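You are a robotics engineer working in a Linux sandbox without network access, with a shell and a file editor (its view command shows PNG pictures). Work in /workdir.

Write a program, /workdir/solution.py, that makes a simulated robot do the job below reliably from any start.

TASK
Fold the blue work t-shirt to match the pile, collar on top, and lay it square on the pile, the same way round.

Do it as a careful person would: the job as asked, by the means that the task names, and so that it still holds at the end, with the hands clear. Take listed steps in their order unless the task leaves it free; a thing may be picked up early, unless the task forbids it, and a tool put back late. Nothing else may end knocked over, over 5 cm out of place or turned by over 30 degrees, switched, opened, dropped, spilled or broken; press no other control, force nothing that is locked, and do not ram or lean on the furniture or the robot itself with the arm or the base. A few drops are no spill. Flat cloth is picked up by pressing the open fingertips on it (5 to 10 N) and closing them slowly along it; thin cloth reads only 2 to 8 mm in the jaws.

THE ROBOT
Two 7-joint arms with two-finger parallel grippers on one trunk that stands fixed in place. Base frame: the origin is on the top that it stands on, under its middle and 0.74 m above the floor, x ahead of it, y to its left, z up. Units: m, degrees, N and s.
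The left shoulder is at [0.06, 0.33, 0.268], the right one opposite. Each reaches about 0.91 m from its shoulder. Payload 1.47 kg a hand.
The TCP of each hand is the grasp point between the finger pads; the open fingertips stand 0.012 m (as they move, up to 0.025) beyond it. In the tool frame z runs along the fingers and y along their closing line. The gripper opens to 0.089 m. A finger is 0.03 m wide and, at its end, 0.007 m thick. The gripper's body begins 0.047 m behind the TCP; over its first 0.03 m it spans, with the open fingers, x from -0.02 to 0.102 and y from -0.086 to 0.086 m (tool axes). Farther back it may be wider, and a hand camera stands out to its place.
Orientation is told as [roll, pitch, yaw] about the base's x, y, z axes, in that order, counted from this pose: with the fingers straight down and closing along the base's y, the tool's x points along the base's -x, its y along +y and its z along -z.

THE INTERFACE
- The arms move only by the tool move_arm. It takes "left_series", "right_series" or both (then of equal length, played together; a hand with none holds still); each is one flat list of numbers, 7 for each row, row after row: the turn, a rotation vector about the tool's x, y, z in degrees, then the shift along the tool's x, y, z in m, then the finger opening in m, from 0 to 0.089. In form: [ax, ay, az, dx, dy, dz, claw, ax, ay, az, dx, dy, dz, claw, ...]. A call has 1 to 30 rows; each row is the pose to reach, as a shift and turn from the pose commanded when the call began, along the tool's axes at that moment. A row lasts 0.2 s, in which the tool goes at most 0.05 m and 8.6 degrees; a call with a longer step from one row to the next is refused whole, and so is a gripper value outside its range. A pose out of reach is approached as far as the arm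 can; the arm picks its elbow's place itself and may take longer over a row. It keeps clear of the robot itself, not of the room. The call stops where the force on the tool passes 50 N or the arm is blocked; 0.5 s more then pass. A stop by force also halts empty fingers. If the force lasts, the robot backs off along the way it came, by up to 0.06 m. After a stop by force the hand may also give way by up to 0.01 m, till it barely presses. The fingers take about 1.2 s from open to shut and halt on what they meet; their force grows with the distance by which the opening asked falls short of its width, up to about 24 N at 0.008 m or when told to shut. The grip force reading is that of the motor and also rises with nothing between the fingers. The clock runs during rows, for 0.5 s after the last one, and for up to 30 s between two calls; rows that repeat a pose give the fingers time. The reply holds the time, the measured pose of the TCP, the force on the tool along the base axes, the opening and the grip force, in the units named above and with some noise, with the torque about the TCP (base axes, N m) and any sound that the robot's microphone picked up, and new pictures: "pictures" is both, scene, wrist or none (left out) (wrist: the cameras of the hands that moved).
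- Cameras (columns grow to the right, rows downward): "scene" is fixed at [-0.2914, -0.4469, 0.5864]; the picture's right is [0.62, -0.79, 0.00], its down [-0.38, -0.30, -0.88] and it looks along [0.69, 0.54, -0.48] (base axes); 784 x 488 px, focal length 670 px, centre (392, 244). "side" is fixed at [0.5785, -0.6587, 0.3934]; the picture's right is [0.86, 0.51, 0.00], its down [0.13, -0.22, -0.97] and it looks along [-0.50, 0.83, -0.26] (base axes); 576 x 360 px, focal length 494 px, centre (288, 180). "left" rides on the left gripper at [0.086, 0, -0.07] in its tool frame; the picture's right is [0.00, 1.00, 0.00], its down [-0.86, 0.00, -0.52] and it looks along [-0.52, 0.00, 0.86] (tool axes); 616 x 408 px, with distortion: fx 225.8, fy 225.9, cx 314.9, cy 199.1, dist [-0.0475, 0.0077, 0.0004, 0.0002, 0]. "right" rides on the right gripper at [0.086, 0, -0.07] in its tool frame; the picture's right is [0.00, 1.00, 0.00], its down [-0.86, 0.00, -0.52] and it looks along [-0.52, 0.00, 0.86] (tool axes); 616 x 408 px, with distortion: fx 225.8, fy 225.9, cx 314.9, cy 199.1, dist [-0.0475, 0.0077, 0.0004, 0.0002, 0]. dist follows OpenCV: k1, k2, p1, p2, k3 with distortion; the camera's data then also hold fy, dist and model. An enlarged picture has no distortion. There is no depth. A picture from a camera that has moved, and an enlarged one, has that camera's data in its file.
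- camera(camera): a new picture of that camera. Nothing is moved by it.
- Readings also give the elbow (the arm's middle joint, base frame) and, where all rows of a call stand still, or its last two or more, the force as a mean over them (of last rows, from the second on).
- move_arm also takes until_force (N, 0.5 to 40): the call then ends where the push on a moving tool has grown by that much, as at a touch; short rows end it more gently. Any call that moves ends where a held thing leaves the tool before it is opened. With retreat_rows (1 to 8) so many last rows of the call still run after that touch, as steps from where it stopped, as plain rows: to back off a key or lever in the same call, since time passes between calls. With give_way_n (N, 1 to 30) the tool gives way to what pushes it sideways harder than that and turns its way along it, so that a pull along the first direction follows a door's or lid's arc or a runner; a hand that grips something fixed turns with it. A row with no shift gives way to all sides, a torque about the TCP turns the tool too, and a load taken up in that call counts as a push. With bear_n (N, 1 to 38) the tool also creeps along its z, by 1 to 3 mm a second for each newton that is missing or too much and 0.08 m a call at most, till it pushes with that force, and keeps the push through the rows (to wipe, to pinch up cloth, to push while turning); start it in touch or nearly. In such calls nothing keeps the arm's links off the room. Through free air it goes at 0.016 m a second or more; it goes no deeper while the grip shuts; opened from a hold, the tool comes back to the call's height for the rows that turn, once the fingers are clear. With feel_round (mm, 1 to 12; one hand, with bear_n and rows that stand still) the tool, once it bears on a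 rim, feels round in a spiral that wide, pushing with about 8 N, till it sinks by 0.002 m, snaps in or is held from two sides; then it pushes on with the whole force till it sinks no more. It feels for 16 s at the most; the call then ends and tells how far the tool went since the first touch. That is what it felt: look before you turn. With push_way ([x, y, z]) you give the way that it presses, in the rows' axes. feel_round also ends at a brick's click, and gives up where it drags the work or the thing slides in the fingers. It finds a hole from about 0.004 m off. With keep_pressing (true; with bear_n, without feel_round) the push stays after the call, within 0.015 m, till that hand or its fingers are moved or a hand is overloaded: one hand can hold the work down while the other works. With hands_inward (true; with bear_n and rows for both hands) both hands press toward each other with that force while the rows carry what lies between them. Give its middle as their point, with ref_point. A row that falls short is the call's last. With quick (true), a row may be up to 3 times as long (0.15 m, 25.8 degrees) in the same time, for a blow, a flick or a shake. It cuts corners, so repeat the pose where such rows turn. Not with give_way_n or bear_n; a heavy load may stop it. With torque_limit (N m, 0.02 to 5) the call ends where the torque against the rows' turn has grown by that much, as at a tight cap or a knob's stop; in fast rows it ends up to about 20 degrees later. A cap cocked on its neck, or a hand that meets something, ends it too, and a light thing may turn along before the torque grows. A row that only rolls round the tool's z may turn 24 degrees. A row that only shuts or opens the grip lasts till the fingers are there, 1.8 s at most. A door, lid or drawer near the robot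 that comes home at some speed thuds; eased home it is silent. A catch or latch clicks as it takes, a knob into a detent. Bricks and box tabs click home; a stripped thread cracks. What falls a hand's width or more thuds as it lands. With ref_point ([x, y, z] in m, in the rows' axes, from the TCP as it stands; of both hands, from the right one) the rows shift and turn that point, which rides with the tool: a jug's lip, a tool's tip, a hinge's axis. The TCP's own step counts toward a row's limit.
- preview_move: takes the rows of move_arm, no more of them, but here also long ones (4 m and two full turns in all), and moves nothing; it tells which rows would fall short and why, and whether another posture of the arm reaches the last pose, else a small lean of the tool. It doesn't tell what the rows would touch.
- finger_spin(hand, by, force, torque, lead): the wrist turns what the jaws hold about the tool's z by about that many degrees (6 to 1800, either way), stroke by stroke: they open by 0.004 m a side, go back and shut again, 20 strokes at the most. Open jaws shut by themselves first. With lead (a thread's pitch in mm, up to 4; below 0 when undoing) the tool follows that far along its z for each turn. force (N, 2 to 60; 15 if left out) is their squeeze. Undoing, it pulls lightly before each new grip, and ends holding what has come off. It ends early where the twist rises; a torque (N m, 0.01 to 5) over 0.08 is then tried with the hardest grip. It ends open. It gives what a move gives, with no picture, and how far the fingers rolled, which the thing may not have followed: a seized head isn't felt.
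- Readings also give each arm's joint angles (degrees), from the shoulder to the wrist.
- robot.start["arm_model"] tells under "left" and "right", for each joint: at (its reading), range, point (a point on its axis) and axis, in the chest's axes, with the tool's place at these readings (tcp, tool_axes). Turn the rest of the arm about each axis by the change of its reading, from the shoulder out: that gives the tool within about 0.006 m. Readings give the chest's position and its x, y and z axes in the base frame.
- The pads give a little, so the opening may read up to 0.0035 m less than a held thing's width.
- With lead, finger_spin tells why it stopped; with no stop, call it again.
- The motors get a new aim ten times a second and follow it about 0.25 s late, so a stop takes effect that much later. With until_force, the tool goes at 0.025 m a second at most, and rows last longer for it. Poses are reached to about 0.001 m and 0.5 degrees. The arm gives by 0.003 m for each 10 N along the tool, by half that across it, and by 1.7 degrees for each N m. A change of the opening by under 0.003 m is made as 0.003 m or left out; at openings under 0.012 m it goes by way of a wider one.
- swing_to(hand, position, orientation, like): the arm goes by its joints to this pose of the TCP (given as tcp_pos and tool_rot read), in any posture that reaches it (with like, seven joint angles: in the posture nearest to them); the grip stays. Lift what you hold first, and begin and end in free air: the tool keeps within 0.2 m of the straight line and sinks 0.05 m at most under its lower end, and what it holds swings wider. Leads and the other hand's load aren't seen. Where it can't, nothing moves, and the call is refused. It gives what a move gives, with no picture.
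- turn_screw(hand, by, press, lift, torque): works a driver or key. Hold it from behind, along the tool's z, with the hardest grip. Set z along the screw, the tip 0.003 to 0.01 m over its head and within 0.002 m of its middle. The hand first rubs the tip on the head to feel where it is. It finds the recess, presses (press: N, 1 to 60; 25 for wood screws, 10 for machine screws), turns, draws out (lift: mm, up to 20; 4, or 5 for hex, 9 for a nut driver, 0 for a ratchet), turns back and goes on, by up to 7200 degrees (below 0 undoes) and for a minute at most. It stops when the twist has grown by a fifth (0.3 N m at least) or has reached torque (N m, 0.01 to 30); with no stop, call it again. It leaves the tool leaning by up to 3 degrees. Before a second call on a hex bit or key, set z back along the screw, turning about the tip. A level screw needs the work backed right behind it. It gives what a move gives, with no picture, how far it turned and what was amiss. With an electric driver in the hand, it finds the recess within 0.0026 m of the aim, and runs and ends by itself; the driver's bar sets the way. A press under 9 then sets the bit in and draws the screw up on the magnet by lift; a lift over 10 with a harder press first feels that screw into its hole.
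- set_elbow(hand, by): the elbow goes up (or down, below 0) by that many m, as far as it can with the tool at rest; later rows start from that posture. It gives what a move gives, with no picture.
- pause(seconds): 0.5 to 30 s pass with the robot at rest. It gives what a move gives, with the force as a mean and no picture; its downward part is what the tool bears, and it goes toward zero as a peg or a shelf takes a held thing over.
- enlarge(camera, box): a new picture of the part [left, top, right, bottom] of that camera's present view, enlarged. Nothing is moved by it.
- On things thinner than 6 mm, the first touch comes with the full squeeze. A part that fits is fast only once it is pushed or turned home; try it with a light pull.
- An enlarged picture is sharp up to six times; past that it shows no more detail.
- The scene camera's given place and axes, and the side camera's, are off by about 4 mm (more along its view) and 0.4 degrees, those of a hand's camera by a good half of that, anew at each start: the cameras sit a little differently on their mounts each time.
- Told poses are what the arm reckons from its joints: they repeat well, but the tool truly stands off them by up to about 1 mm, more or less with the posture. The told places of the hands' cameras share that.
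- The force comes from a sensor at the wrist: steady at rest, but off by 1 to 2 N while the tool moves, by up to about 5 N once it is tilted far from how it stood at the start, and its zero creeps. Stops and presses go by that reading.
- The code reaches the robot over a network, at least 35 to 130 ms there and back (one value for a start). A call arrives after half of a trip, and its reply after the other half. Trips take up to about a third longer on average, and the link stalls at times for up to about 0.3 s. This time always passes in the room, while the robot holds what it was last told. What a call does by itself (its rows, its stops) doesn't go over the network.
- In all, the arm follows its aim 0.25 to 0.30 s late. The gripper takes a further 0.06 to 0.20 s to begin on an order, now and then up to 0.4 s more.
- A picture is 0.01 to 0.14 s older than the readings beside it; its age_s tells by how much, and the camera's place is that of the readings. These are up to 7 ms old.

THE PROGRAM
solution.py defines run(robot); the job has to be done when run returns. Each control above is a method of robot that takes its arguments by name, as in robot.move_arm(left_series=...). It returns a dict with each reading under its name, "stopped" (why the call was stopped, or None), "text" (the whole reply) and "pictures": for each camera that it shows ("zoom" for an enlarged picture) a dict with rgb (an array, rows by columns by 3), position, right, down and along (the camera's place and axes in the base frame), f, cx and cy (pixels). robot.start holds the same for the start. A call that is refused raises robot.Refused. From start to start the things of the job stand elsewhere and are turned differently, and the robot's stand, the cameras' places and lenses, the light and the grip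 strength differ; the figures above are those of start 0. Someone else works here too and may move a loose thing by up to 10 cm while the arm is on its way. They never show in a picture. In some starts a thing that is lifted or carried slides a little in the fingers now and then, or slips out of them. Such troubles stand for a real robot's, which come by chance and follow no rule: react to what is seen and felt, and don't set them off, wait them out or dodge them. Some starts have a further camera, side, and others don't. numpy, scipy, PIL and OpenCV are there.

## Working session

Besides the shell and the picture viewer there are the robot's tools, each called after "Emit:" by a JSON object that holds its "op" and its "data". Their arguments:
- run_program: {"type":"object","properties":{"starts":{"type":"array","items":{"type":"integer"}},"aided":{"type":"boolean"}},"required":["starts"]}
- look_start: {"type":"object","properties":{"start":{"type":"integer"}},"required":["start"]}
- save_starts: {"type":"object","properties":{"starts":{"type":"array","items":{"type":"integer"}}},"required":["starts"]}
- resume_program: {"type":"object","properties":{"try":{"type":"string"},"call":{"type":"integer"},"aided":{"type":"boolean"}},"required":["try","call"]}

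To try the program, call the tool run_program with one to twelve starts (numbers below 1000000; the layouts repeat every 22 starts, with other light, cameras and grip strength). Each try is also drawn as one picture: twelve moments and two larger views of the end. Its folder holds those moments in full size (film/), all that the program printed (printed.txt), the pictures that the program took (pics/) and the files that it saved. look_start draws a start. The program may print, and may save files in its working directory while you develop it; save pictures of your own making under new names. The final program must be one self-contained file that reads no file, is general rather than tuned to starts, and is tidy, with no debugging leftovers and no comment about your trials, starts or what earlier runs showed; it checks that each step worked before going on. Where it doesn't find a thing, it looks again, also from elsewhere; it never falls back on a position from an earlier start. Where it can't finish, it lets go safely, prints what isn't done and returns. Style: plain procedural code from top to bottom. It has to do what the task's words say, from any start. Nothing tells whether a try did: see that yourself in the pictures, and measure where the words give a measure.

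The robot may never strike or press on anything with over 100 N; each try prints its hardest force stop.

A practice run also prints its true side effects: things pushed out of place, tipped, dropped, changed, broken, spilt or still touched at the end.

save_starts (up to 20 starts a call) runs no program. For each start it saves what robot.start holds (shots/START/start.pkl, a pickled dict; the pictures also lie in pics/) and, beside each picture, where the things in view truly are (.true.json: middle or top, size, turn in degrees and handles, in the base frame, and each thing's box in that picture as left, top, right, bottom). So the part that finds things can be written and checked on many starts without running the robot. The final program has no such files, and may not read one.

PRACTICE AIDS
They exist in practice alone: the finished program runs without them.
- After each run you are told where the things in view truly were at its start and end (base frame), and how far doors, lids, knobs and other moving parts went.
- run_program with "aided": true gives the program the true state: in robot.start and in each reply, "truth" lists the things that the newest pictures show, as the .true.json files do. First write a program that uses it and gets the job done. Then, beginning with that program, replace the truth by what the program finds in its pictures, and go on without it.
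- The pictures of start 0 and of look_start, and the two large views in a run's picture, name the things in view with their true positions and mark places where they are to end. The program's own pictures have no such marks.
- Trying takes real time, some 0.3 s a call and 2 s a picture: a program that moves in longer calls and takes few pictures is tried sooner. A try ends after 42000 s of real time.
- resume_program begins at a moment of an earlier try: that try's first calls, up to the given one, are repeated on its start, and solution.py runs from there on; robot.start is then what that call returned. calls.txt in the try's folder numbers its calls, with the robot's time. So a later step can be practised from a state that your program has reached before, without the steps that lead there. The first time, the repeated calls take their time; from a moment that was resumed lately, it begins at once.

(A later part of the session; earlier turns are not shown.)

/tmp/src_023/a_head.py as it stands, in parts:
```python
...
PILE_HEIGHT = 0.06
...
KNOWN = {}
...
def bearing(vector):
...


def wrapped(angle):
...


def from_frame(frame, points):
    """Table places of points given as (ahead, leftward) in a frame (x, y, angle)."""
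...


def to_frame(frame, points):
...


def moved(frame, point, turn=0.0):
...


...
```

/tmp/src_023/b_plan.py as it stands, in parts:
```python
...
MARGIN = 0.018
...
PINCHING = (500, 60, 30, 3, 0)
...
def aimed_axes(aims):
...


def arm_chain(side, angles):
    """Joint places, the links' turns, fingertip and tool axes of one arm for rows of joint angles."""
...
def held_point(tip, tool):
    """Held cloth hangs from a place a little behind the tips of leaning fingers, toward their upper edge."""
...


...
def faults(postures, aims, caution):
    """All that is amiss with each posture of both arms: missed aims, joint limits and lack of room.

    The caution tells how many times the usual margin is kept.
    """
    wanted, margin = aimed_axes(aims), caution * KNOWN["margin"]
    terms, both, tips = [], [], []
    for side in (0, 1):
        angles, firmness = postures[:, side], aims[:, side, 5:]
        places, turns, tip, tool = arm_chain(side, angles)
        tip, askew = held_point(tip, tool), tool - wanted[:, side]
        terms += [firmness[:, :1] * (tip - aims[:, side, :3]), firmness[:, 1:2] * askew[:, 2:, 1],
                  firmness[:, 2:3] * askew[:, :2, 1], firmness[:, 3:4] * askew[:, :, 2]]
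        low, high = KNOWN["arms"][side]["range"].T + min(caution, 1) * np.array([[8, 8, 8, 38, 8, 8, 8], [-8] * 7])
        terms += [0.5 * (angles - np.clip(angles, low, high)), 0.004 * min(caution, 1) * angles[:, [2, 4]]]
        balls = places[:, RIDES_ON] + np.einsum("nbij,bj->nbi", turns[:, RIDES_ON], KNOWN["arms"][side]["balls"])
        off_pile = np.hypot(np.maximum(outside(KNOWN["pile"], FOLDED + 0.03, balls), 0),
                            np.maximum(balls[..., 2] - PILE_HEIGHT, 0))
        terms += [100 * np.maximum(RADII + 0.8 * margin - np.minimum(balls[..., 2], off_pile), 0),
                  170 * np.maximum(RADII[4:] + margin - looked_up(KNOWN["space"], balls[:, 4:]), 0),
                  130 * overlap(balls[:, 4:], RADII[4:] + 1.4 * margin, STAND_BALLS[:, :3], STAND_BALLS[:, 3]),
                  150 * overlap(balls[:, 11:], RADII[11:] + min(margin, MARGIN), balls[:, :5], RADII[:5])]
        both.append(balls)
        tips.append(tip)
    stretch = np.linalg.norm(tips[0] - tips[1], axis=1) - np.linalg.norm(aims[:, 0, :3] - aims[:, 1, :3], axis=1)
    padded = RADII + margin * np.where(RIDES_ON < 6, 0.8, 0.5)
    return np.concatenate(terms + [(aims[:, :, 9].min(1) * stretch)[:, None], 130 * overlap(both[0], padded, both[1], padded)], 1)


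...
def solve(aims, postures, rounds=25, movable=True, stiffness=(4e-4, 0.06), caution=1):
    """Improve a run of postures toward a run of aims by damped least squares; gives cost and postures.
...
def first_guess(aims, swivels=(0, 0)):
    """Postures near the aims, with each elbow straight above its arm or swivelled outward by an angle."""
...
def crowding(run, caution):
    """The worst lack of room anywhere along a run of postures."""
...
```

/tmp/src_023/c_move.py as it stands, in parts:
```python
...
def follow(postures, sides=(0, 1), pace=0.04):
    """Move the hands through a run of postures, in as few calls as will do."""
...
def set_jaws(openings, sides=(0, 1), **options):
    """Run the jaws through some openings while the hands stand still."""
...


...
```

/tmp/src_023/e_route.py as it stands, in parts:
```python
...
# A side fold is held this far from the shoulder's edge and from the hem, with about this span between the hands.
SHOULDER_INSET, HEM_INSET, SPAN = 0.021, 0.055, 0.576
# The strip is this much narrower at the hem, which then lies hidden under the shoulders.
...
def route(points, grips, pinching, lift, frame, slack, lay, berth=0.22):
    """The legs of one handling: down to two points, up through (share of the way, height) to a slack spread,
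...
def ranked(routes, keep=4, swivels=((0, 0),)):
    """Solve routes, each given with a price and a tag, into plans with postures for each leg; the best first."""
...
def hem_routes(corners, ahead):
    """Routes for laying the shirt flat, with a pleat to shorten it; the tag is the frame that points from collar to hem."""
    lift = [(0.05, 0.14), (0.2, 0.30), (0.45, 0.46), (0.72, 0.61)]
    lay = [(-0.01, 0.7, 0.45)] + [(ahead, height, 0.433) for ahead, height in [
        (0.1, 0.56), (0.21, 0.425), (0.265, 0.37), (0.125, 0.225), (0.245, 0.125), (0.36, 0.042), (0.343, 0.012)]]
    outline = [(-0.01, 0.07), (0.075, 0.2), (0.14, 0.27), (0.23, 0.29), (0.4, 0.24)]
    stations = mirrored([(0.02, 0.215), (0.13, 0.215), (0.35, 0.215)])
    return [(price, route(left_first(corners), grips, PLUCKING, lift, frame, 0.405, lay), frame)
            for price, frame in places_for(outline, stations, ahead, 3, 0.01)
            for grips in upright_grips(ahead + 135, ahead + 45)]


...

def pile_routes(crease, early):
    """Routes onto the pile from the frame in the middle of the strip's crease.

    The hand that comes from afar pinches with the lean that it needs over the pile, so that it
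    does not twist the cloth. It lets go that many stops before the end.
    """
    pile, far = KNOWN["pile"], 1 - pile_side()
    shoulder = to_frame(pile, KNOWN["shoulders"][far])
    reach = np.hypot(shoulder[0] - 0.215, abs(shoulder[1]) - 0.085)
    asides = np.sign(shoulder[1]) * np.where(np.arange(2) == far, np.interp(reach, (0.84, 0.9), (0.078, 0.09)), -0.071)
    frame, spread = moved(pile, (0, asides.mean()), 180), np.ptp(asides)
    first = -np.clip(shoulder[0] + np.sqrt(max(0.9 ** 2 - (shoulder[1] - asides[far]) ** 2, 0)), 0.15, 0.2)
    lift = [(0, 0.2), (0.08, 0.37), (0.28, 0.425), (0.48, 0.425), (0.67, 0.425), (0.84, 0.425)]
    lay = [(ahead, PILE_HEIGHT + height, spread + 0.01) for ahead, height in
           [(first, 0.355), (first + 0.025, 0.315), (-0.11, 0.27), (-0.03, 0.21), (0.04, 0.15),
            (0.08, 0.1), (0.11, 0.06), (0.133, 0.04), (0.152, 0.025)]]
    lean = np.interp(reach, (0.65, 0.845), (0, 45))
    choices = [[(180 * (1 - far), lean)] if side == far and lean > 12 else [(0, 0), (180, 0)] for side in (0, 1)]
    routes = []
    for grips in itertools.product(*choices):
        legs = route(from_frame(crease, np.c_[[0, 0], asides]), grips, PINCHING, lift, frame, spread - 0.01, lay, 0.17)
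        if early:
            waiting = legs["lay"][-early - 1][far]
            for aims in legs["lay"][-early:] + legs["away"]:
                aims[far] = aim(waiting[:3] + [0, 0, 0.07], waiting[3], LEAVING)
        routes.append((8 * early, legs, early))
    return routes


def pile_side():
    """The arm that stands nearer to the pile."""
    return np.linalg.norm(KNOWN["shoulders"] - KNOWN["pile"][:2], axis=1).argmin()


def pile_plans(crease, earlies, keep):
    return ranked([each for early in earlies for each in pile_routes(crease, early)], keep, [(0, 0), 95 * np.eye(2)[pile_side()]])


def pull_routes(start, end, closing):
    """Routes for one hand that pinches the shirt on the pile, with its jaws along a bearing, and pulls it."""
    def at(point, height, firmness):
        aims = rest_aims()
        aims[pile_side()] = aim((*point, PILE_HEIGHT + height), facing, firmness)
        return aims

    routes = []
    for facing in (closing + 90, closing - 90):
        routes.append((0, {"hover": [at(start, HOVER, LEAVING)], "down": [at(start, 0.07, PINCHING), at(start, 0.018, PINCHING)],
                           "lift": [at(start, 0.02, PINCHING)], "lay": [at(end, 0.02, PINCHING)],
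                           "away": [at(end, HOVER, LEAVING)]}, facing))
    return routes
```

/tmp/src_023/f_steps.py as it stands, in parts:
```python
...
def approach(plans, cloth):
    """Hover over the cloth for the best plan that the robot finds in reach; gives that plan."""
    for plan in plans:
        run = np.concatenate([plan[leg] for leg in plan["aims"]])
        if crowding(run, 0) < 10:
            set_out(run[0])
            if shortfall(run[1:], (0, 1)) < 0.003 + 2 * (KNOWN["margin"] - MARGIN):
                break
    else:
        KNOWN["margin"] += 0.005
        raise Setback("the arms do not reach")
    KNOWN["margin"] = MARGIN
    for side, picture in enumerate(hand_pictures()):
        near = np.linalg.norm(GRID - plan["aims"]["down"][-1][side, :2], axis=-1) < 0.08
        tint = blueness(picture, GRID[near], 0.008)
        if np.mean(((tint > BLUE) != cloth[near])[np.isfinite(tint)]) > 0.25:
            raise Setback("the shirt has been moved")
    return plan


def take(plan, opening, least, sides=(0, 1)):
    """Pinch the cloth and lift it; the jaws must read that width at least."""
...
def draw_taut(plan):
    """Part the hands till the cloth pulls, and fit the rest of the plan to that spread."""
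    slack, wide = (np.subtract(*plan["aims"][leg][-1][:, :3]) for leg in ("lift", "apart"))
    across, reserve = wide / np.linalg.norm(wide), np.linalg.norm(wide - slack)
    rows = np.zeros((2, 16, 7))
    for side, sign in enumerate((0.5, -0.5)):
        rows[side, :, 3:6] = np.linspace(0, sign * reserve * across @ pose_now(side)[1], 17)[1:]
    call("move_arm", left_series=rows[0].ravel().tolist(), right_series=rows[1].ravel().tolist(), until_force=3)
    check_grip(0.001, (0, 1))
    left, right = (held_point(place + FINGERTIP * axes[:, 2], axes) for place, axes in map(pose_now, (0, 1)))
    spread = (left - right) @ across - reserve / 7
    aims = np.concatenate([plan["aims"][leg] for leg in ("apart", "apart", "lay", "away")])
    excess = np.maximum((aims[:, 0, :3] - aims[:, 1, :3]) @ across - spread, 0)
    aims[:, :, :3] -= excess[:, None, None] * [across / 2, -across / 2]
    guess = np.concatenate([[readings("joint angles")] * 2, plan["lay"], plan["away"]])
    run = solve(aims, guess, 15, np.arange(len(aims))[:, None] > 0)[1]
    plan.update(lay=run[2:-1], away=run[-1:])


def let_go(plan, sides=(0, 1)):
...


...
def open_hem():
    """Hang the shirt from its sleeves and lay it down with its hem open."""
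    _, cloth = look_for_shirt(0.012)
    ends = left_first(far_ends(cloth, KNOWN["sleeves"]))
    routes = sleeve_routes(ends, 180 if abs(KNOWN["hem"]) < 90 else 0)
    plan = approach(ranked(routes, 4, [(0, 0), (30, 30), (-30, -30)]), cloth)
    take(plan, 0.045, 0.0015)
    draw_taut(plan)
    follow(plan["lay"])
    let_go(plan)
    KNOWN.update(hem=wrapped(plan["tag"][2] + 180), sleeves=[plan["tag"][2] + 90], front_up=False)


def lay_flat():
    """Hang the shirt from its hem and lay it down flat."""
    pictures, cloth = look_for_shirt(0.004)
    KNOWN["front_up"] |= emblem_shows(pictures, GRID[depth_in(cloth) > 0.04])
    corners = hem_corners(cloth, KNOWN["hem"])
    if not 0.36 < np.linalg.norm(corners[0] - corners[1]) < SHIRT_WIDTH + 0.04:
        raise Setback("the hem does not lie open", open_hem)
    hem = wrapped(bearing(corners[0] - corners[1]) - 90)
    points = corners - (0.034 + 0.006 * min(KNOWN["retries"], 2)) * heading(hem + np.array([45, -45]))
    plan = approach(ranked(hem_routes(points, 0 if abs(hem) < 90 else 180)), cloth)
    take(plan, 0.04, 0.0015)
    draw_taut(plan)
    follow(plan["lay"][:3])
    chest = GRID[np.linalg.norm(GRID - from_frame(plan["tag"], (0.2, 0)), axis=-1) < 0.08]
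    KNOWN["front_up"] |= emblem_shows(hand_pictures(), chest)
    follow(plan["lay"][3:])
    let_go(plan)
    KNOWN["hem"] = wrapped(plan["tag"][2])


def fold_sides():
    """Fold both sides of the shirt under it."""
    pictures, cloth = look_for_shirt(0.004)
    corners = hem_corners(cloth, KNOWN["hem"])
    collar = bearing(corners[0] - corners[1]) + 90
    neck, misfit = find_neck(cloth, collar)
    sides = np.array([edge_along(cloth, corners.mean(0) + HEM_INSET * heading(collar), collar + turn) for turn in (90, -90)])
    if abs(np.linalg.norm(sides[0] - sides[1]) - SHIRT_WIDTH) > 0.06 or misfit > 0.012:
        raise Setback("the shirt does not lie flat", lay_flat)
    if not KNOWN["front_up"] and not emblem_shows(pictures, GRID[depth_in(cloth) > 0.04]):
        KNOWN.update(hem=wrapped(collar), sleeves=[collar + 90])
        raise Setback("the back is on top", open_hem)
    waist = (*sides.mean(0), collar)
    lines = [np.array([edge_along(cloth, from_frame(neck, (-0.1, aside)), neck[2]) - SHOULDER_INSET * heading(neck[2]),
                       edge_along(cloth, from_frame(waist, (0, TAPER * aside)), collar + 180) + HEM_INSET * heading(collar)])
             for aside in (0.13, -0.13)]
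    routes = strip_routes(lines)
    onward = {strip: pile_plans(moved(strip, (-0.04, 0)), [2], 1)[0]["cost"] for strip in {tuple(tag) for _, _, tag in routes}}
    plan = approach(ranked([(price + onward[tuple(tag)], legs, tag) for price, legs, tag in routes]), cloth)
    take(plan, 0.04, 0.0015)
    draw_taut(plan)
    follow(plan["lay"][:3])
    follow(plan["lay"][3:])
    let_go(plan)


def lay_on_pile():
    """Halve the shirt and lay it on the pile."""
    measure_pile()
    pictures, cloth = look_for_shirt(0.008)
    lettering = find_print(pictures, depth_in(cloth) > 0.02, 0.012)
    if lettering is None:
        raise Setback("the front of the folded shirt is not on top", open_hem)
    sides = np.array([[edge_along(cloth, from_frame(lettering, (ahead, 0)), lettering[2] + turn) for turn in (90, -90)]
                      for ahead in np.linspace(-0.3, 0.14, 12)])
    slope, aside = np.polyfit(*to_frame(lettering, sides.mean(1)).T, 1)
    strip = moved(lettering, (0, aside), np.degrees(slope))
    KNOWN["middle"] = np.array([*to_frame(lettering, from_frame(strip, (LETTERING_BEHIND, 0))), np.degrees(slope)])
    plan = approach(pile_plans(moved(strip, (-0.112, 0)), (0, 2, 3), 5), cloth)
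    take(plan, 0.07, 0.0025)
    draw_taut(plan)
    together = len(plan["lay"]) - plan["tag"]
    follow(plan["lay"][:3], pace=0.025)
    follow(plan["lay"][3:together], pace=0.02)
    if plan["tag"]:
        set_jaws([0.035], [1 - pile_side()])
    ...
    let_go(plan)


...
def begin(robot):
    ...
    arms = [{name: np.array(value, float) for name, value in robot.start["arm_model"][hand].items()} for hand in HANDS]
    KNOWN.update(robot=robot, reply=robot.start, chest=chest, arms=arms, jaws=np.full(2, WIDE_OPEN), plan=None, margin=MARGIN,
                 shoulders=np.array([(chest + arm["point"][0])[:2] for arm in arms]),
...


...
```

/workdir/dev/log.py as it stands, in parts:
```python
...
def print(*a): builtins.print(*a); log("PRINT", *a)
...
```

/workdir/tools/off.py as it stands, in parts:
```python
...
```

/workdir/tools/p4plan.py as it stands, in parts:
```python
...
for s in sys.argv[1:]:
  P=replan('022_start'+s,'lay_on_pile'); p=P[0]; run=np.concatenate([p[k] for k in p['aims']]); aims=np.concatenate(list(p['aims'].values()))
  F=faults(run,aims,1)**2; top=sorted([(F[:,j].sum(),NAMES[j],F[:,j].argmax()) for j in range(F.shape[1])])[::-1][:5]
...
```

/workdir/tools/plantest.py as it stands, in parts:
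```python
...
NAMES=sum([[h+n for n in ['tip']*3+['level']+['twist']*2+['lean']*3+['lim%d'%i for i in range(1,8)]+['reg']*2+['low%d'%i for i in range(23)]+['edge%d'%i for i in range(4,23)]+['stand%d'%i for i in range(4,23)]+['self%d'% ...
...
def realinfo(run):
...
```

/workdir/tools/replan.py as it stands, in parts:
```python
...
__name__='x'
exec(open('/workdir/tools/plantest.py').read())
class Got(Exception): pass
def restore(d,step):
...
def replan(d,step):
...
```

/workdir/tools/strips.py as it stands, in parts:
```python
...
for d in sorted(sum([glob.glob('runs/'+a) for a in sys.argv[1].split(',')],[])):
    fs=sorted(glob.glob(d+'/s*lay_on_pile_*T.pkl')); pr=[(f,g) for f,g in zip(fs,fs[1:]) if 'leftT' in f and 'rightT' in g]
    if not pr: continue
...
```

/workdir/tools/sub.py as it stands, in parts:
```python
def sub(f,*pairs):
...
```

View /workdir/view/a.jpg

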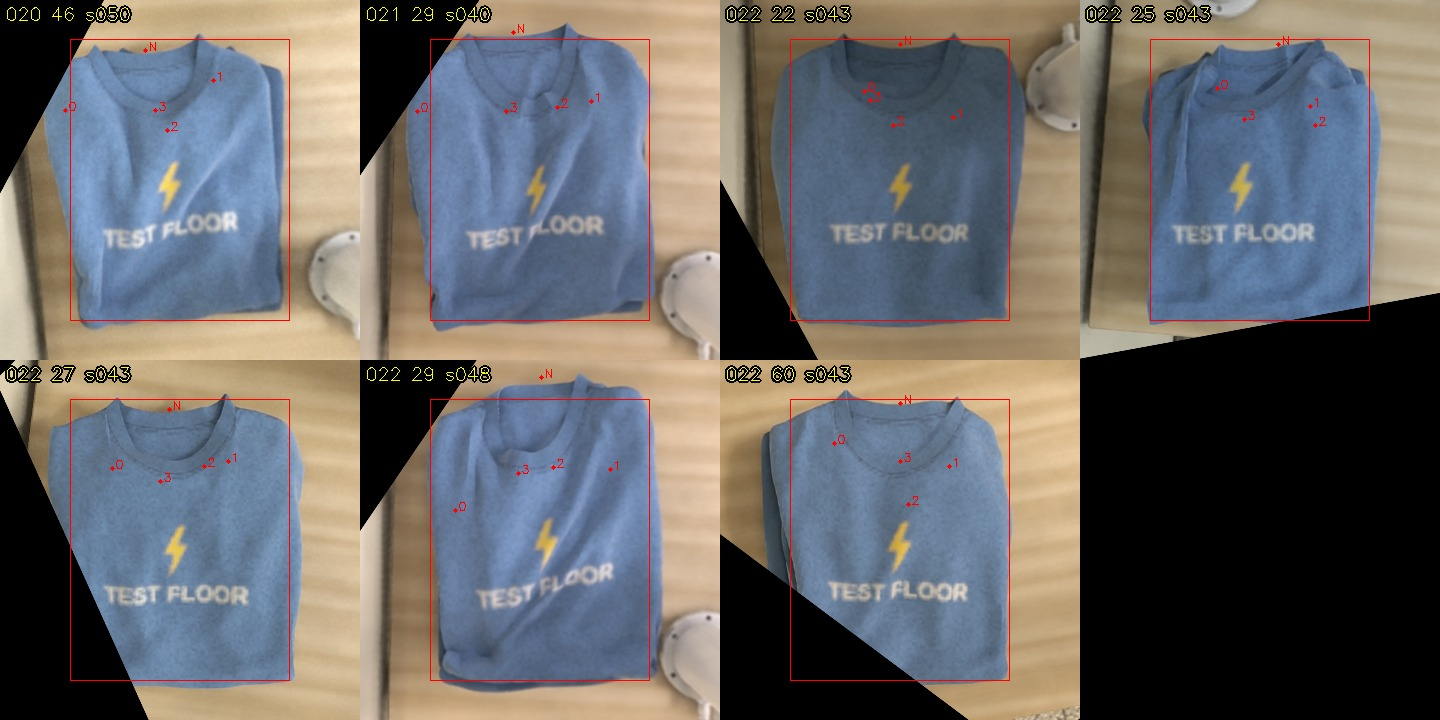

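```bash
cd /workdir
cat > /tmp/ed.py <<'E'
exec(open('tools/sub.py').read())
sub('e_route.py',
'SHOULDER_INSET, HEM_INSET, SPAN = 0.021, 0.055, 0.576','SHOULDER_INSET, HEM_INSET, SPAN = 0.024, 0.055, 0.57',
('    lay = [(-0.01, 0.7, 0.45)]','    outline = [(-0.01, 0.07)'),
'''    lay = [(-0.01, 0.695, 0.44)] + [(ahead, height, 0.423) for ahead, height in [
        (0.1, 0.555), (0.21, 0.42), (0.265, 0.365), (0.125, 0.22), (0.245, 0.125), (0.325, 0.048), (0.348, 0.014)]]
''',
'lift, frame, 0.405, lay), frame)','lift, frame, 0.39, lay), frame)',
('def pile_routes','def pile_side'),
'''def pile_routes(crease, short):
    """Routes onto the pile from the frame in the middle of the strip's crease.

    The hand that comes from afar pinches with the lean that it needs over the pile, so that it
    does not twist the cloth. The shirt is laid down that far short of its place, and the other
    hand draws it on from there, which turns it a little.
    """
    pile, near, far = KNOWN["pile"], pile_side(), 1 - pile_side()
    shoulder = to_frame(pile, KNOWN["shoulders"][far])
    reach = np.hypot(shoulder[0] - 0.215, abs(shoulder[1]) - 0.085)
    asides = np.sign(shoulder[1]) * np.where(np.arange(2) == far, np.interp(reach, (0.84, 0.9), (0.082, 0.092)), -0.078)
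    spread, end = np.ptp(asides), from_frame(pile, (-0.152, asides[near]))
    pivot = moved(pile, (short - 0.152, asides[near]), 100 * short * np.sign(shoulder[1]))
    frame = moved(pivot, (0.152, asides.mean() - asides[near]), 180)
    behind, beside = to_frame(frame, KNOWN["shoulders"][far])
    first = np.clip(behind - np.sqrt(max(0.9 ** 2 - (abs(beside) - spread / 2) ** 2, 0)), -0.2, -0.15)
    lift = [(0, 0.2), (0.08, 0.37), (0.28, 0.425), (0.48, 0.425), (0.67, 0.425), (0.84, 0.425)]
    lay = [(ahead, PILE_HEIGHT + height, spread + 0.01) for ahead, height in
           [(first, 0.355), (first + 0.025, 0.315), (-0.11, 0.27), (-0.03, 0.21), (0.04, 0.15),
            (0.08, 0.1), (0.11, 0.06), (0.133, 0.04), (0.152, 0.025)]]
    lean = np.interp(reach, (0.65, 0.845), (0, 45))
    choices = [[(180 * near, lean)] if side == far and lean > 12 else [(0, 0), (180, 0)] for side in (0, 1)]
    routes = []
    for grips in itertools.product(*choices):
        legs = route(from_frame(crease, np.c_[[0, 0], asides]), grips, PINCHING, lift, frame, spread - 0.01, lay, 0.17)
        if short:
            drawn = legs["away"][0].copy()
            drawn[near] = legs["lay"][-1][near]
            drawn[near, :2] = legs["away"][0][near, :2] = end
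            legs["lay"].append(drawn)
        routes.append((400 * short, legs, short))
    return routes


''',
('def pile_plans','def pull_routes'),
'''def pile_plans(crease, shorts, keep):
    return ranked([each for short in shorts for each in pile_routes(crease, short)], keep, [(0, 0), 95 * np.eye(2)[pile_side()]])


''')
sub('b_plan.py','caution * KNOWN["margin"]','caution * MARGIN')
sub('f_steps.py',
''' < 0.003 + 2 * (KNOWN["margin"] - MARGIN):''',' < 0.003:',
'''        KNOWN["margin"] += 0.005
''','','''    KNOWN["margin"] = MARGIN
''','',' margin=MARGIN,','',
'crowding(run, 0) < 10','crowding(run, 0) < 1',
'(0.034 + 0.006 * min','(0.04 + 0.006 * min',
'''    take(plan, 0.04, 0.0015)
    draw_taut(plan)
    follow(plan["lay"][:3])
    chest''','''    take(plan, 0.05, 0.0015)
    draw_taut(plan)
    follow(plan["lay"][:3])
    chest''',
'for aside in (0.13, -0.13)]','for aside in (0.138, -0.138)]',
'[2], 1)[0]["cost"]','[0.04], 1)[0]["cost"]',
'''    take(plan, 0.04, 0.0015)
    draw_taut''','''    take(plan, 0.06, 0.0015)
    draw_taut''',
'(0, 2, 3), 5)','(0, 0.035, 0.06), 5)',
('    together = len','    let_go(plan)\n\n\ndef find_pack'),
'''    together = len(plan["lay"]) - (plan["tag"] > 0)
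    follow(plan["lay"][:3], pace=0.025)
    follow(plan["lay"][3:together], pace=0.02)
    if plan["tag"]:
        set_jaws([0.035], [1 - pile_side()])
        follow(plan["lay"][together:], [1 - pile_side()])
        follow(plan["lay"][together:], [pile_side()], 0.008)
''',
'''    excess = np.maximum((aims[:, 0, :3] - aims[:, 1, :3]) @ across - spread, 0)''',
'''    excess = np.maximum((aims[:, 0, :3] - aims[:, 1, :3]) @ across - spread, 0)''')
sub('tools/plantest.py','[2], 1)','[.04], 1)','(0,2,3)','(0,.035,.06)')
sub('tools/p4plan.py',"replan('022_start'+s,","replan(s.replace('/','_start'),")
E
python3 /tmp/ed.py && (python3 tools/p4plan.py 023/24 022/29 023/39 023/32 & python3 tools/p4plan.py 022/22 022/27 022/50 023/37 > /tmp/o2; wait; cat /tmp/o2)
```

```text
023/24 [66, 66, 66, 68, 2475] 0.035 dq 3 hard 0.0 0.076 0.196 body 0.028 arms 0.021 Rlevel@18:16 Rtwist@18:10 Rtwist@18:6 Rlean@18:2 Rtip@19:1
    [ -3   1   3  -2 -11 -10  -6  -6  -8 -11 -13 -12 -12 -15 -19 -16 -14 -12 -13  -8  -5]
    [52 43 35 49 53 47 39 38 46 64 61 53 44 36 31 27 24 24 25 24 29]
022/29 [37, 38, 43, 61, 65] 0 dq 3 hard 0.0 0.036 0.062 body 0.018 arms 0.018 Rlevel@18:8 Rtwist@18:5 Rtwist@18:3 Rtip@18:2 Rlean@18:2
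    [  2  -2  -8  -9   2   7   3  -1  -8 -18 -18 -14  -8  -1   5   9  13  13  13  11]
    [33 35 35 30 23 25 39 51 64 87 84 70 53 40 31 27 26 29 32 35]
023/39 [32, 45, 50, 349, 353] 0 dq 6 hard 0.0 0.081 0.067 body 0.028 arms 0.017 Rlevel@18:8 Rtwist@18:3 Rtwist@9:2 Rlean@9:2 Rlean@18:2
    [ 11   0  -8 -10   2   7   0  -8 -14 -19 -16 -10  -8 -10 -16 -13  -8  -4  -3  -2]
    [30 31 31 29 22 24 37 50 63 88 87 73 59 43 32 27 26 26 26 27]
023/32 [148, 410, 956, 1714, 1750] 0 dq 82 hard 460.0 -0.019 0.151 body 0.028 arms -0.050 Rlevel@2:5 Rtwist@4:4 Rlean@2:3 Rtwist@7:2 Rlim1@2:2
    [41 43 45 43 33 48 55 52 49 52 49 45 39 35 33 32 33 34 35 38]
    [ -5 -10 -23  24   8  69 -20 -34   8   9   6   7   5   3   2   2   3  -1  -4  -6]
022/22 [13, 28, 259, 897, 1005] 0 dq 3 hard 0.0 0.034 0.158 body 0.040 arms 0.017 Rreg@18:1
    [35 37 37 33 26 29 39 42 52 52 49 45 41 39 40 42 45 50 54 55]
    [  1  -2  -8 -14  -5   3   2   5  10   8   5   5   4   2   1   0   0  -1  -1  -5]
022/27 [26, 40, 40, 50, 50] 0 dq 4 hard 0.0 0.078 0.257 body 0.071 arms 0.018 Rreg@18:2 Ltwist@9:2 Ltwist@9:2 Ltip@9:1 Llean@9:1
    [45 45 44 37 30 32 32 36 52 87 87 75 64 48 39 35 33 32 31 35]
    [ 2 -1 -4  0 10 10  6  4  0 -5 -7 -3  2  4  6  6  6  5  5  0]
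022/50 [15, 15, 65, 1234, 2139] 0 dq 5 hard 0.3 0.033 0.163 body 0.063 arms 0.018 Rreg@18:1 Rreg@2:1
    [39 36 33 38 36 35 33 35 54 49 46 41 39 38 39 42 46 52 56 57]
    [-1  2  5 -3 -6  3  9  6  9  6  3  4  5  5  3  2  1  0  0 -4]
023/37 [7, 7, 21, 21, 31] 0 dq 1 hard 0.0 0.109 0.216 body 0.024 arms 0.021 
    [46 45 43 48 46 45 46 49 54 64 61 55 48 42 40 39 39 40 40 46]
    [ -3   1   6   3  -9 -11  -9 -10 -11 -14 -16 -13  -7  -3  -1   0   0  -1  -1  -5]
```

```bash
cd /workdir && cat > tools/p4plan.py <<'E'
exec(open('tools/replan.py').read())
def show(p,detail=True):
  run=np.concatenate([p[k] for k in p['aims']]); aims=np.concatenate(list(p['aims'].values()))
  F=faults(run,aims,1)**2; top=sorted([(F[:,j].sum(),NAMES[j],F[:,j].argmax()) for j in range(F.shape[1])])[::-1][:7]
  print(' cost',round(p['cost']),p['tag'],realinfo(run),' '.join('%s@%d:%.1f'%(n,k,v) for v,n,k in top if v>.3))
  if detail:
    for i in (0,1):
      _,_,tp,T=arm_chain(i,run[:,i]); I=lambda a:' '.join('%3d'%x for x in np.round(a))
      print('   lean ',I(np.degrees(np.arccos(-T[:,2,2]))),'\n   twist',I(wrapped(bearing(T[:,:2,1])-bearing(aimed_axes(aims[:,i])[:,:2,1]))),'\n   roll ',I(np.degrees(np.arcsin(T[:,2,1]))),'\n   err  ',I(1000*np.linalg.norm(held_point(tp,T)-aims[:,i,:3],axis=1)))
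    print(run[[2,-2]].round().reshape(2,14))
if sys.argv[0].endswith('p4plan.py'):
 for s in sys.argv[2:]:
  P=replan(s.replace('/','_start'),'lay_on_pile'); print(s,KNOWN['pile'],[(round(q['cost']),q['tag']) for q in P])
  for p in P[:int(sys.argv[1])]: show(p)
E
(python3 tools/p4plan.py 3 023/24 & python3 tools/p4plan.py 1 022/29 023/39 > /tmp/o2; wait; cat /tmp/o2)
```

```text
023/24 [ 0.223  0.578 -5.581] [(66, 0.035), (66, 0.035), (66, 0.06), (68, 0.06), (2475, 0)]
 cost 66 0.035 dq 3 hard 0.0 0.076 0.196 body 0.028 arms 0.021 Rlevel@18:15.8 Rtwist@18:10.4 Rtwist@18:5.9 Rlean@18:2.4 Rtip@19:1.4 Rreg@18:1.2 Rreg@2:0.8
   lean    3   1   3   2  12  11   6   6   8  11  14  12  12  15  20  16  14  13  13  10  10 
   twist   0   0   0   0   0   0   0   0   0   0   0   0   0   0   1   0   0   0  -1   0   1 
   roll    0   0   0   0  -4  -3  -1   0  -1  -1  -2  -1   0   3   3   0  -2  -4  -1   5   8 
   err     1   0   0   0   0   0   0   0   0   0   0   0   0   0   0   0   1   1   1   0   5
   lean   52  43  35  49  55  50  42  40  46  64  61  53  44  36  31  34  48  57  62  60  47 
   twist  -1   0   0   0  -2  -3  -2  -1   0  -2  -1   0   0   0   1   3   9  15  19  18  16 
   roll   -1   0   0   6   8  13  13   9   5   1   1   0   0  -1  -2 -20 -38 -47 -51 -50 -33 
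   err     1   0   0   1   1   1   1   1   1   0   0   0   0   0   0   1   3   3   3  24  18
[[  24.   33.   13.  107.   -8.   44. -146.   23.   20.   41.  137.  -80.   46.  135.]
 [ -34.  -30.  -55.  158.  -46.   41. -150.   56.   84.   82.   35.  -27.   58.   -6.]]
 cost 66 0.035 dq 2 hard 0.0 0.038 0.189 body 0.027 arms 0.022 Rlevel@18:15.7 Rtwist@18:10.2 Rtwist@18:5.8 Rlean@18:2.4 Rreg@18:1.4 Rtip@19:1.2 Rreg@2:0.9
   lean    3   1   3   2  12  11   6   6   8  11  14  12  12  15  20  16  14  13  13  10  12 
   twist   0   0   0   0   0   0   0   0   0   0   0   0   0   0   1   0   0   0  -1   0   1 
   roll    0   0   0   0   4   3   1   0   1   1   2   1   0  -3  -3   0   2   4   1  -5 -10 
   err     1   0   0   0   0   0   0   0   0   0   0   0   0   0   0   0   1   1   1   0   5
   lean   53  44  36  51  54  45  37  37  45  64  61  53  44  36  31  34  48  57  61  60  47 
   twist  -1   0   0  -1  -3  -3  -1   0   0  -2  -1   0   0   0   1   3   8  14  19  18  15 
   roll   -1   0   0   9  13  15  12   6   2   1   1   0   0  -1  -2 -20 -38 -47 -51 -50 -33 
   err     2   0   0   1   1   1   1   0   0   0   0   0   0   0   0   1   2   3   3  23  18
[[ 24.  33.  13. 107.  -8.  44.  34.  20.  21.  45. 137. -81.  48. 136.]
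 [-34. -30. -55. 158. -46.  41.  30.  56.  85.  85.  35. -30.  59.  -5.]]
 cost 66 0.06 dq 2 hard 0.0 0.038 0.189 body 0.033 arms 0.020 Rlevel@18:13.3 Rtwist@18:6.8 Rtwist@18:4.1 Rlean@18:2.1 Rreg@18:1.1 Rtip@18:0.8 Rreg@2:0.8
   lean    3   1   3   2  12  11   7   6   8  11  14  13  12  14  21  20  18  17  17  10  12 
   twist   0   0   0   0   0   0   0   0   0   0   0   0   0   0   0   0  -1  -1  -1   0   2 
   roll    0   0   0   0   3   3   1   1   1   1   2   1   0  -1  -1   0   4   6   5  -5 -10 
   err     1   0   0   0   0   0   0   0   0   0   0   0   0   0   0   0   1   1   1   0   5
   lean   52  43  36  50  54  48  40  39  45  61  58  51  42  35  30  31  42  51  57  53  42 
   twist  -1   0   0   0  -2  -3  -2  -1   0  -2  -1   0   0   0   1   2   6  11  14  13  12 
   roll   -1   0   0   6   8  12  12   7   4   1   1   0   0   0  -2 -15 -33 -43 -48 -44 -29 
   err     1   0   0   1   1   1   1   0   0   0   0   0   0   0   0   0   2   2   3  19  12
[[ 25.  33.  12. 107.  -7.  44.  34.  24.  20.  40. 137. -80.  46. 135.]
 [-34. -30. -55. 158. -47.  41.  28.  57.  79.  75.  35. -27.  58.  -0.]]
022/29 [0.222 0.58  1.287] [(37, 0), (38, 0.035), (43, 0.06), (61, 0), (65, 0.035)]
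 cost 37 0 dq 3 hard 0.0 0.036 0.062 body 0.018 arms 0.018 Rlevel@18:7.7 Rtwist@18:5.2 Rtwist@18:3.4 Rtip@18:1.6 Rlean@18:1.5 Rlean@9:1.3 Rstand21@18:1.0
   lean    2   2   8   9  11   7   3   3   9  18  18  14   8   1   5  10  14  15  14  16 
   twist   0   0   0   0  -1   0   0   1   0   1   0   0   0   0   0   0  -1  -1   0   0 
   roll   -2   0   0   4  11   3   0  -3  -5  -1  -2  -1   0   0   1   3   5   6   6  11 
   err     2   0   0   2   2   0   0   0   0   3   0   0   0   0   0   0   0   0   1   4
   lean   33  35  35  31  28  34  44  55  66  88  84  70  53  40  31  29  36  45  52  52 
   twist   0   0   0   0  -1  -1  -2  -1  -1  -8  -4  -1   0   0   1   1   4  13  19  18 
   roll    3   0   0   4  16  21  19  14  10   2   1   1   0  -1  -2  -9 -23 -31 -36 -32 
   err     1   0   0   1   1   1   1   1   0   4   1   0   0   0   0   0   1   3   5  21
[[  14.   13.   30.  139.   -4.   36.   37.    7.   61.   37.   67.   -9.   85. -132.]
 [  -3.  -31.  -80.  140.  -36.   67. -145.   67.   78.   38.   35.   15.   54.  -34.]]
023/39 [0.254 0.572 4.388] [(32, 0), (45, 0.035), (50, 0.06), (349, 0.035), (353, 0)]
 cost 32 0 dq 6 hard 0.0 0.081 0.067 body 0.028 arms 0.017 Rlevel@18:8.0 Rtwist@18:3.3 Rtwist@9:2.4 Rlean@9:1.7 Rlean@18:1.7 Rlean@10:0.7 Rtip@9:0.7
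   lean   12   0   8  12  12   7   4  10  15  19  16  10   8  10  17  13   8   4   3   8 
   twist   0   0   0   0  -1   0   1   1   1   1   0   0   0   0   1   0   0   0   0   1 
   roll   -5   0   0   7  12   1  -4  -5  -4  -1  -2  -1  -1   3   4   1   0  -1   1   7 
   err     3   0   0   2   2   0   0   0   0   3   1   0   0   0   0   0   0   0   1   5
   lean   30  31  31  29  26  33  43  54  67  89  87  73  59  43  32  27  35  44  49  41 
   twist   0   0   0   0  -1  -1  -2  -2  -2 -10  -6   0   0   1   1   1   3   7   9   5 
   roll    1   0   0   2  14  20  19  16  12   1   0   1   1  -1  -2  -5 -22 -32 -39 -28 
   err     1   0   0   1   1   1   1   1   0   5   1   0   0   0   0   0   1   1   2   9
[[   1.   16.   40.  138.  -11.   37.   38.    6.   59.   37.   71.   -9.   80. -130.]
 [ -32.  -33.  -54.  158.  -40.   47. -139.   64.   77.   38.   35.   12.   59.  -27.]]
```

```bash
cd /workdir && cat > /tmp/s.py <<'E'
exec(open('tools/p4plan.py').read())
d=sys.argv[1]; restore(d,'lay_on_pile'); print(KNOWN['arms'][0]['range'].T,KNOWN['arms'][1]['range'].T, KNOWN['pile'])
rng=np.random.default_rng(0)
for short in (0,.035):
  res=[]
  for _,legs,_ in pile_routes(np.array([.4,0,90.]),short):
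    a=legs['lay'][8]; A=np.array([a,a])
    for k in range(60):
        g=first_guess(A); lo,hi=KNOWN['arms'][0]['range'].T; g[:,pile_side()]=rng.uniform(lo,hi); g[:,1-pile_side()]+=rng.normal(0,1,7)*[5,10,70,5,70,20,50]
        c,q=solve(A,g,40); res.append((c/2,a[pile_side(),3],q[0]))
  res.sort(key=lambda r:r[0]); last=[]
  for c,f,q in res:
    if c<30 and all(np.abs(q-l)[:,:6].max()>25 for l in last):
        last.append(q); T=arm_chain(1-pile_side(),q[None,1-pile_side()])[3][0]; print(short,'%.1f'%c,round(f),q.round().ravel(),'lean %d roll %d'%(np.degrees(np.arccos(-T[2,2])),np.degrees(np.arcsin(T[2,1]))))
        if len(last)>7: break
E
(python3 /tmp/s.py 023_start24 & python3 /tmp/s.py 022_start29 > /tmp/o2; wait; cat /tmp/o2)
```

```text
[[-175. -116. -175.   -3. -175.  -95. -175.]
 [ 175.  118.  175.  181.  175.  178.  175.]] [[-175. -116. -175.   -3. -175.  -95. -175.]
 [ 175.  118.  175.  181.  175.  178.  175.]] [ 0.223  0.578 -5.581]
[[-175. -116. -175.   -3. -175.  -95. -175.]
 [ 175.  118.  175.  181.  175.  178.  175.]] [[-175. -116. -175.   -3. -175.  -95. -175.]
 [ 175.  118.  175.  181.  175.  178.  175.]] [0.222 0.58  1.287]Traceback (most recent call last):
  File "/tmp/s.py", line 7, in <module>
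    a=legs['lay'][8]; A=np.array([a,a])
      ~~~~~~~~~~~^^^
IndexError: list index out of range
Traceback (most recent call last):
  File "/tmp/s.py", line 7, in <module>
    a=legs['lay'][8]; A=np.array([a,a])
      ~~~~~~~~~~~^^^
IndexError: list index out of range
```

```bash
cd /workdir && sed -i "s/legs\['lay'\]\[8\]/legs['lay'][7]/" /tmp/s.py; (python3 /tmp/s.py 023_start24 & python3 /tmp/s.py 022_start29 > /tmp/o2; wait; cat /tmp/o2) | grep -v 175\\.
```

```text
0 13.9 84 [   2.  -15.  -71.  145.  131.  -30. -126.   62.   88.   69.   35.  -19.   48.  -26.] lean 55 roll -34
0 13.9 264 [   2.   33. -111.  154. -105.  -39.  -83.   62.   88.   69.   35.  -20.   48.  -26.] lean 55 roll -34
0 14.4 264 [  60.   19. -144.  156.   18.   35.  165.   61.   92.   82.   35.  -33.   49.  -23.] lean 57 roll -36
0 15.3 84 [-167.  -26.   58.  163.  -90.  -33.   77.   64.   84.   52.   35.    8.   47.  -35.] lean 59 roll -39
0 15.4 264 [-167.  -51.   73.  149.   64.   68.  126.   61.   91.   75.   35.  -20.   48.  -27.] lean 60 roll -39
0 15.6 84 [-167.   13.   95.  139.  143.  -32. -140.   65.   84.   52.   35.    8.   47.  -35.] lean 59 roll -39
0 16.3 264 [-167.   10.   91.  137.  -28.   63. -152.   69.   79.   33.   35.   32.   49.  -43.] lean 60 roll -39
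0 16.6 84 [-167.   12.  104.  147.  122.  -34. -112.   95.   93.  -89.   35.  151.   81.  -41.] lean 60 roll -39
0.035 9.0 81 [ 167.  -34.   91.  134. -126.  -51.  124.   62.   85.   66.   35.  -28.   50.  -11.] lean 47 roll -33
0.035 9.0 261 [ 148.   32.  123.  161.  -47.   33. -148.   61.   87.   74.   35.  -35.   50.   -9.] lean 48 roll -33
0.035 9.2 81 [  36.   40. -113.  156.   56.   46.  -41.   61.   89.   77.   35.  -38.   51.   -9.] lean 49 roll -35
0.035 9.3 261 [167.  19. 131. 157. 110. -23.  81.  62.  84.  65.  35. -27.  49. -11.] lean 47 roll -33
0.035 9.5 261 [  3. -11. -73. 141. 147. -27.  37.  61.  91.  86.  35. -53.  53.  -6.] lean 46 roll -30
0.035 9.5 261 [141.   5. 133. 141.   7.  54. 167.  61.  88.  76.  35. -38.  51.  -9.] lean 48 roll -34
0.035 9.6 261 [   1.   -9.  -78.  139.  -17.   59. -164.   69.   77.   30.   35.   24.   49.  -26.] lean 52 roll -39
0.035 10.2 81 [ 106.   13. -167.  160.  115.  -10.  -97.   60.   90.   82.   35.  -44.   52.   -7.] lean 49 roll -36
0 11.0 91 [149.  33. 119. 155. -40.  47.  33.  65.  80.  47.  35.   4.  54. -31.] lean 51 roll -35
0 11.0 271 [  31.   25. -119.  150.   28.   50.  161.   66.   79.   44.   35.    9.   54.  -32.] lean 51 roll -35
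0 11.3 91 [121.  32. 136. 171. -63.  18.  46.  64.  81.  52.  35.  -1.  54. -29.] lean 51 roll -35
0 11.4 271 [  -5.   22. -100.  141. -136.  -38.  -46.   64.   81.   51.   35.   -0.   54.  -29.] lean 51 roll -35
0 11.5 91 [ 167.   16.  119.  147.  138.  -28. -129.   64.   80.   49.   35.    2.   54.  -30.] lean 51 roll -35
0 11.9 91 [  32.   34. -118.  155.   42.   48.  -28.   93.   96. -106.   35.  159.   89.  -35.] lean 52 roll -36
0 12.3 271 [  80.   27. -167.  173.  -41.   12. -138.   60.   87.   73.   35.  -26.   55.  -22.] lean 52 roll -35
0 12.3 91 [-10. -32. -66. 150. -55.  64.  54.  65.  80.  41.  35.  16.  54. -34.] lean 55 roll -39
0.035 5.6 268 [ 166.   26.  111.  146.  -29.   55. -153.   65.   78.   49.   35.  -13.   54.  -17.] lean 40 roll -27
0.035 5.9 268 [  38.   30. -119.  153.   35.   48.  158.   61.   84.   69.   35.  -34.   56.  -11.] lean 42 roll -29
0.035 6.1 88 [131.  32. 134. 169. -63.  22.  50.  62.  83.  66.  35. -31.  56. -12.] lean 41 roll -28
0.035 6.2 268 [167.  21. 132. 159. 108. -27.  90.  66.  77.  43.  35.  -5.  54. -19.] lean 41 roll -28
0.035 6.3 268 [ 167.   31.  110.  147.  -34.   55. -148.   80.   72.   -8.   35.   56.   60.  -35.] lean 45 roll -33
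0.035 6.5 268 [  53.   37. -124.  165.   56.   32.  148.   66.   77.   40.   35.    5.   54.  -21.] lean 45 roll -34
0.035 6.7 88 [  88.   27. -167.  173.  -12.   12.   19.   63.   80.   56.   35.  -15.   54.  -15.] lean 44 roll -32
0.035 6.9 88 [ 104.   14. -166.  159.  124.  -12. -101.   61.   83.   65.   35.  -28.   55.  -12.] lean 43 roll -31
```

```bash
cd /workdir && python3 tools/packs.py '023*39,023*30,022*27' 440 4 1
```

```text
(no output)
```

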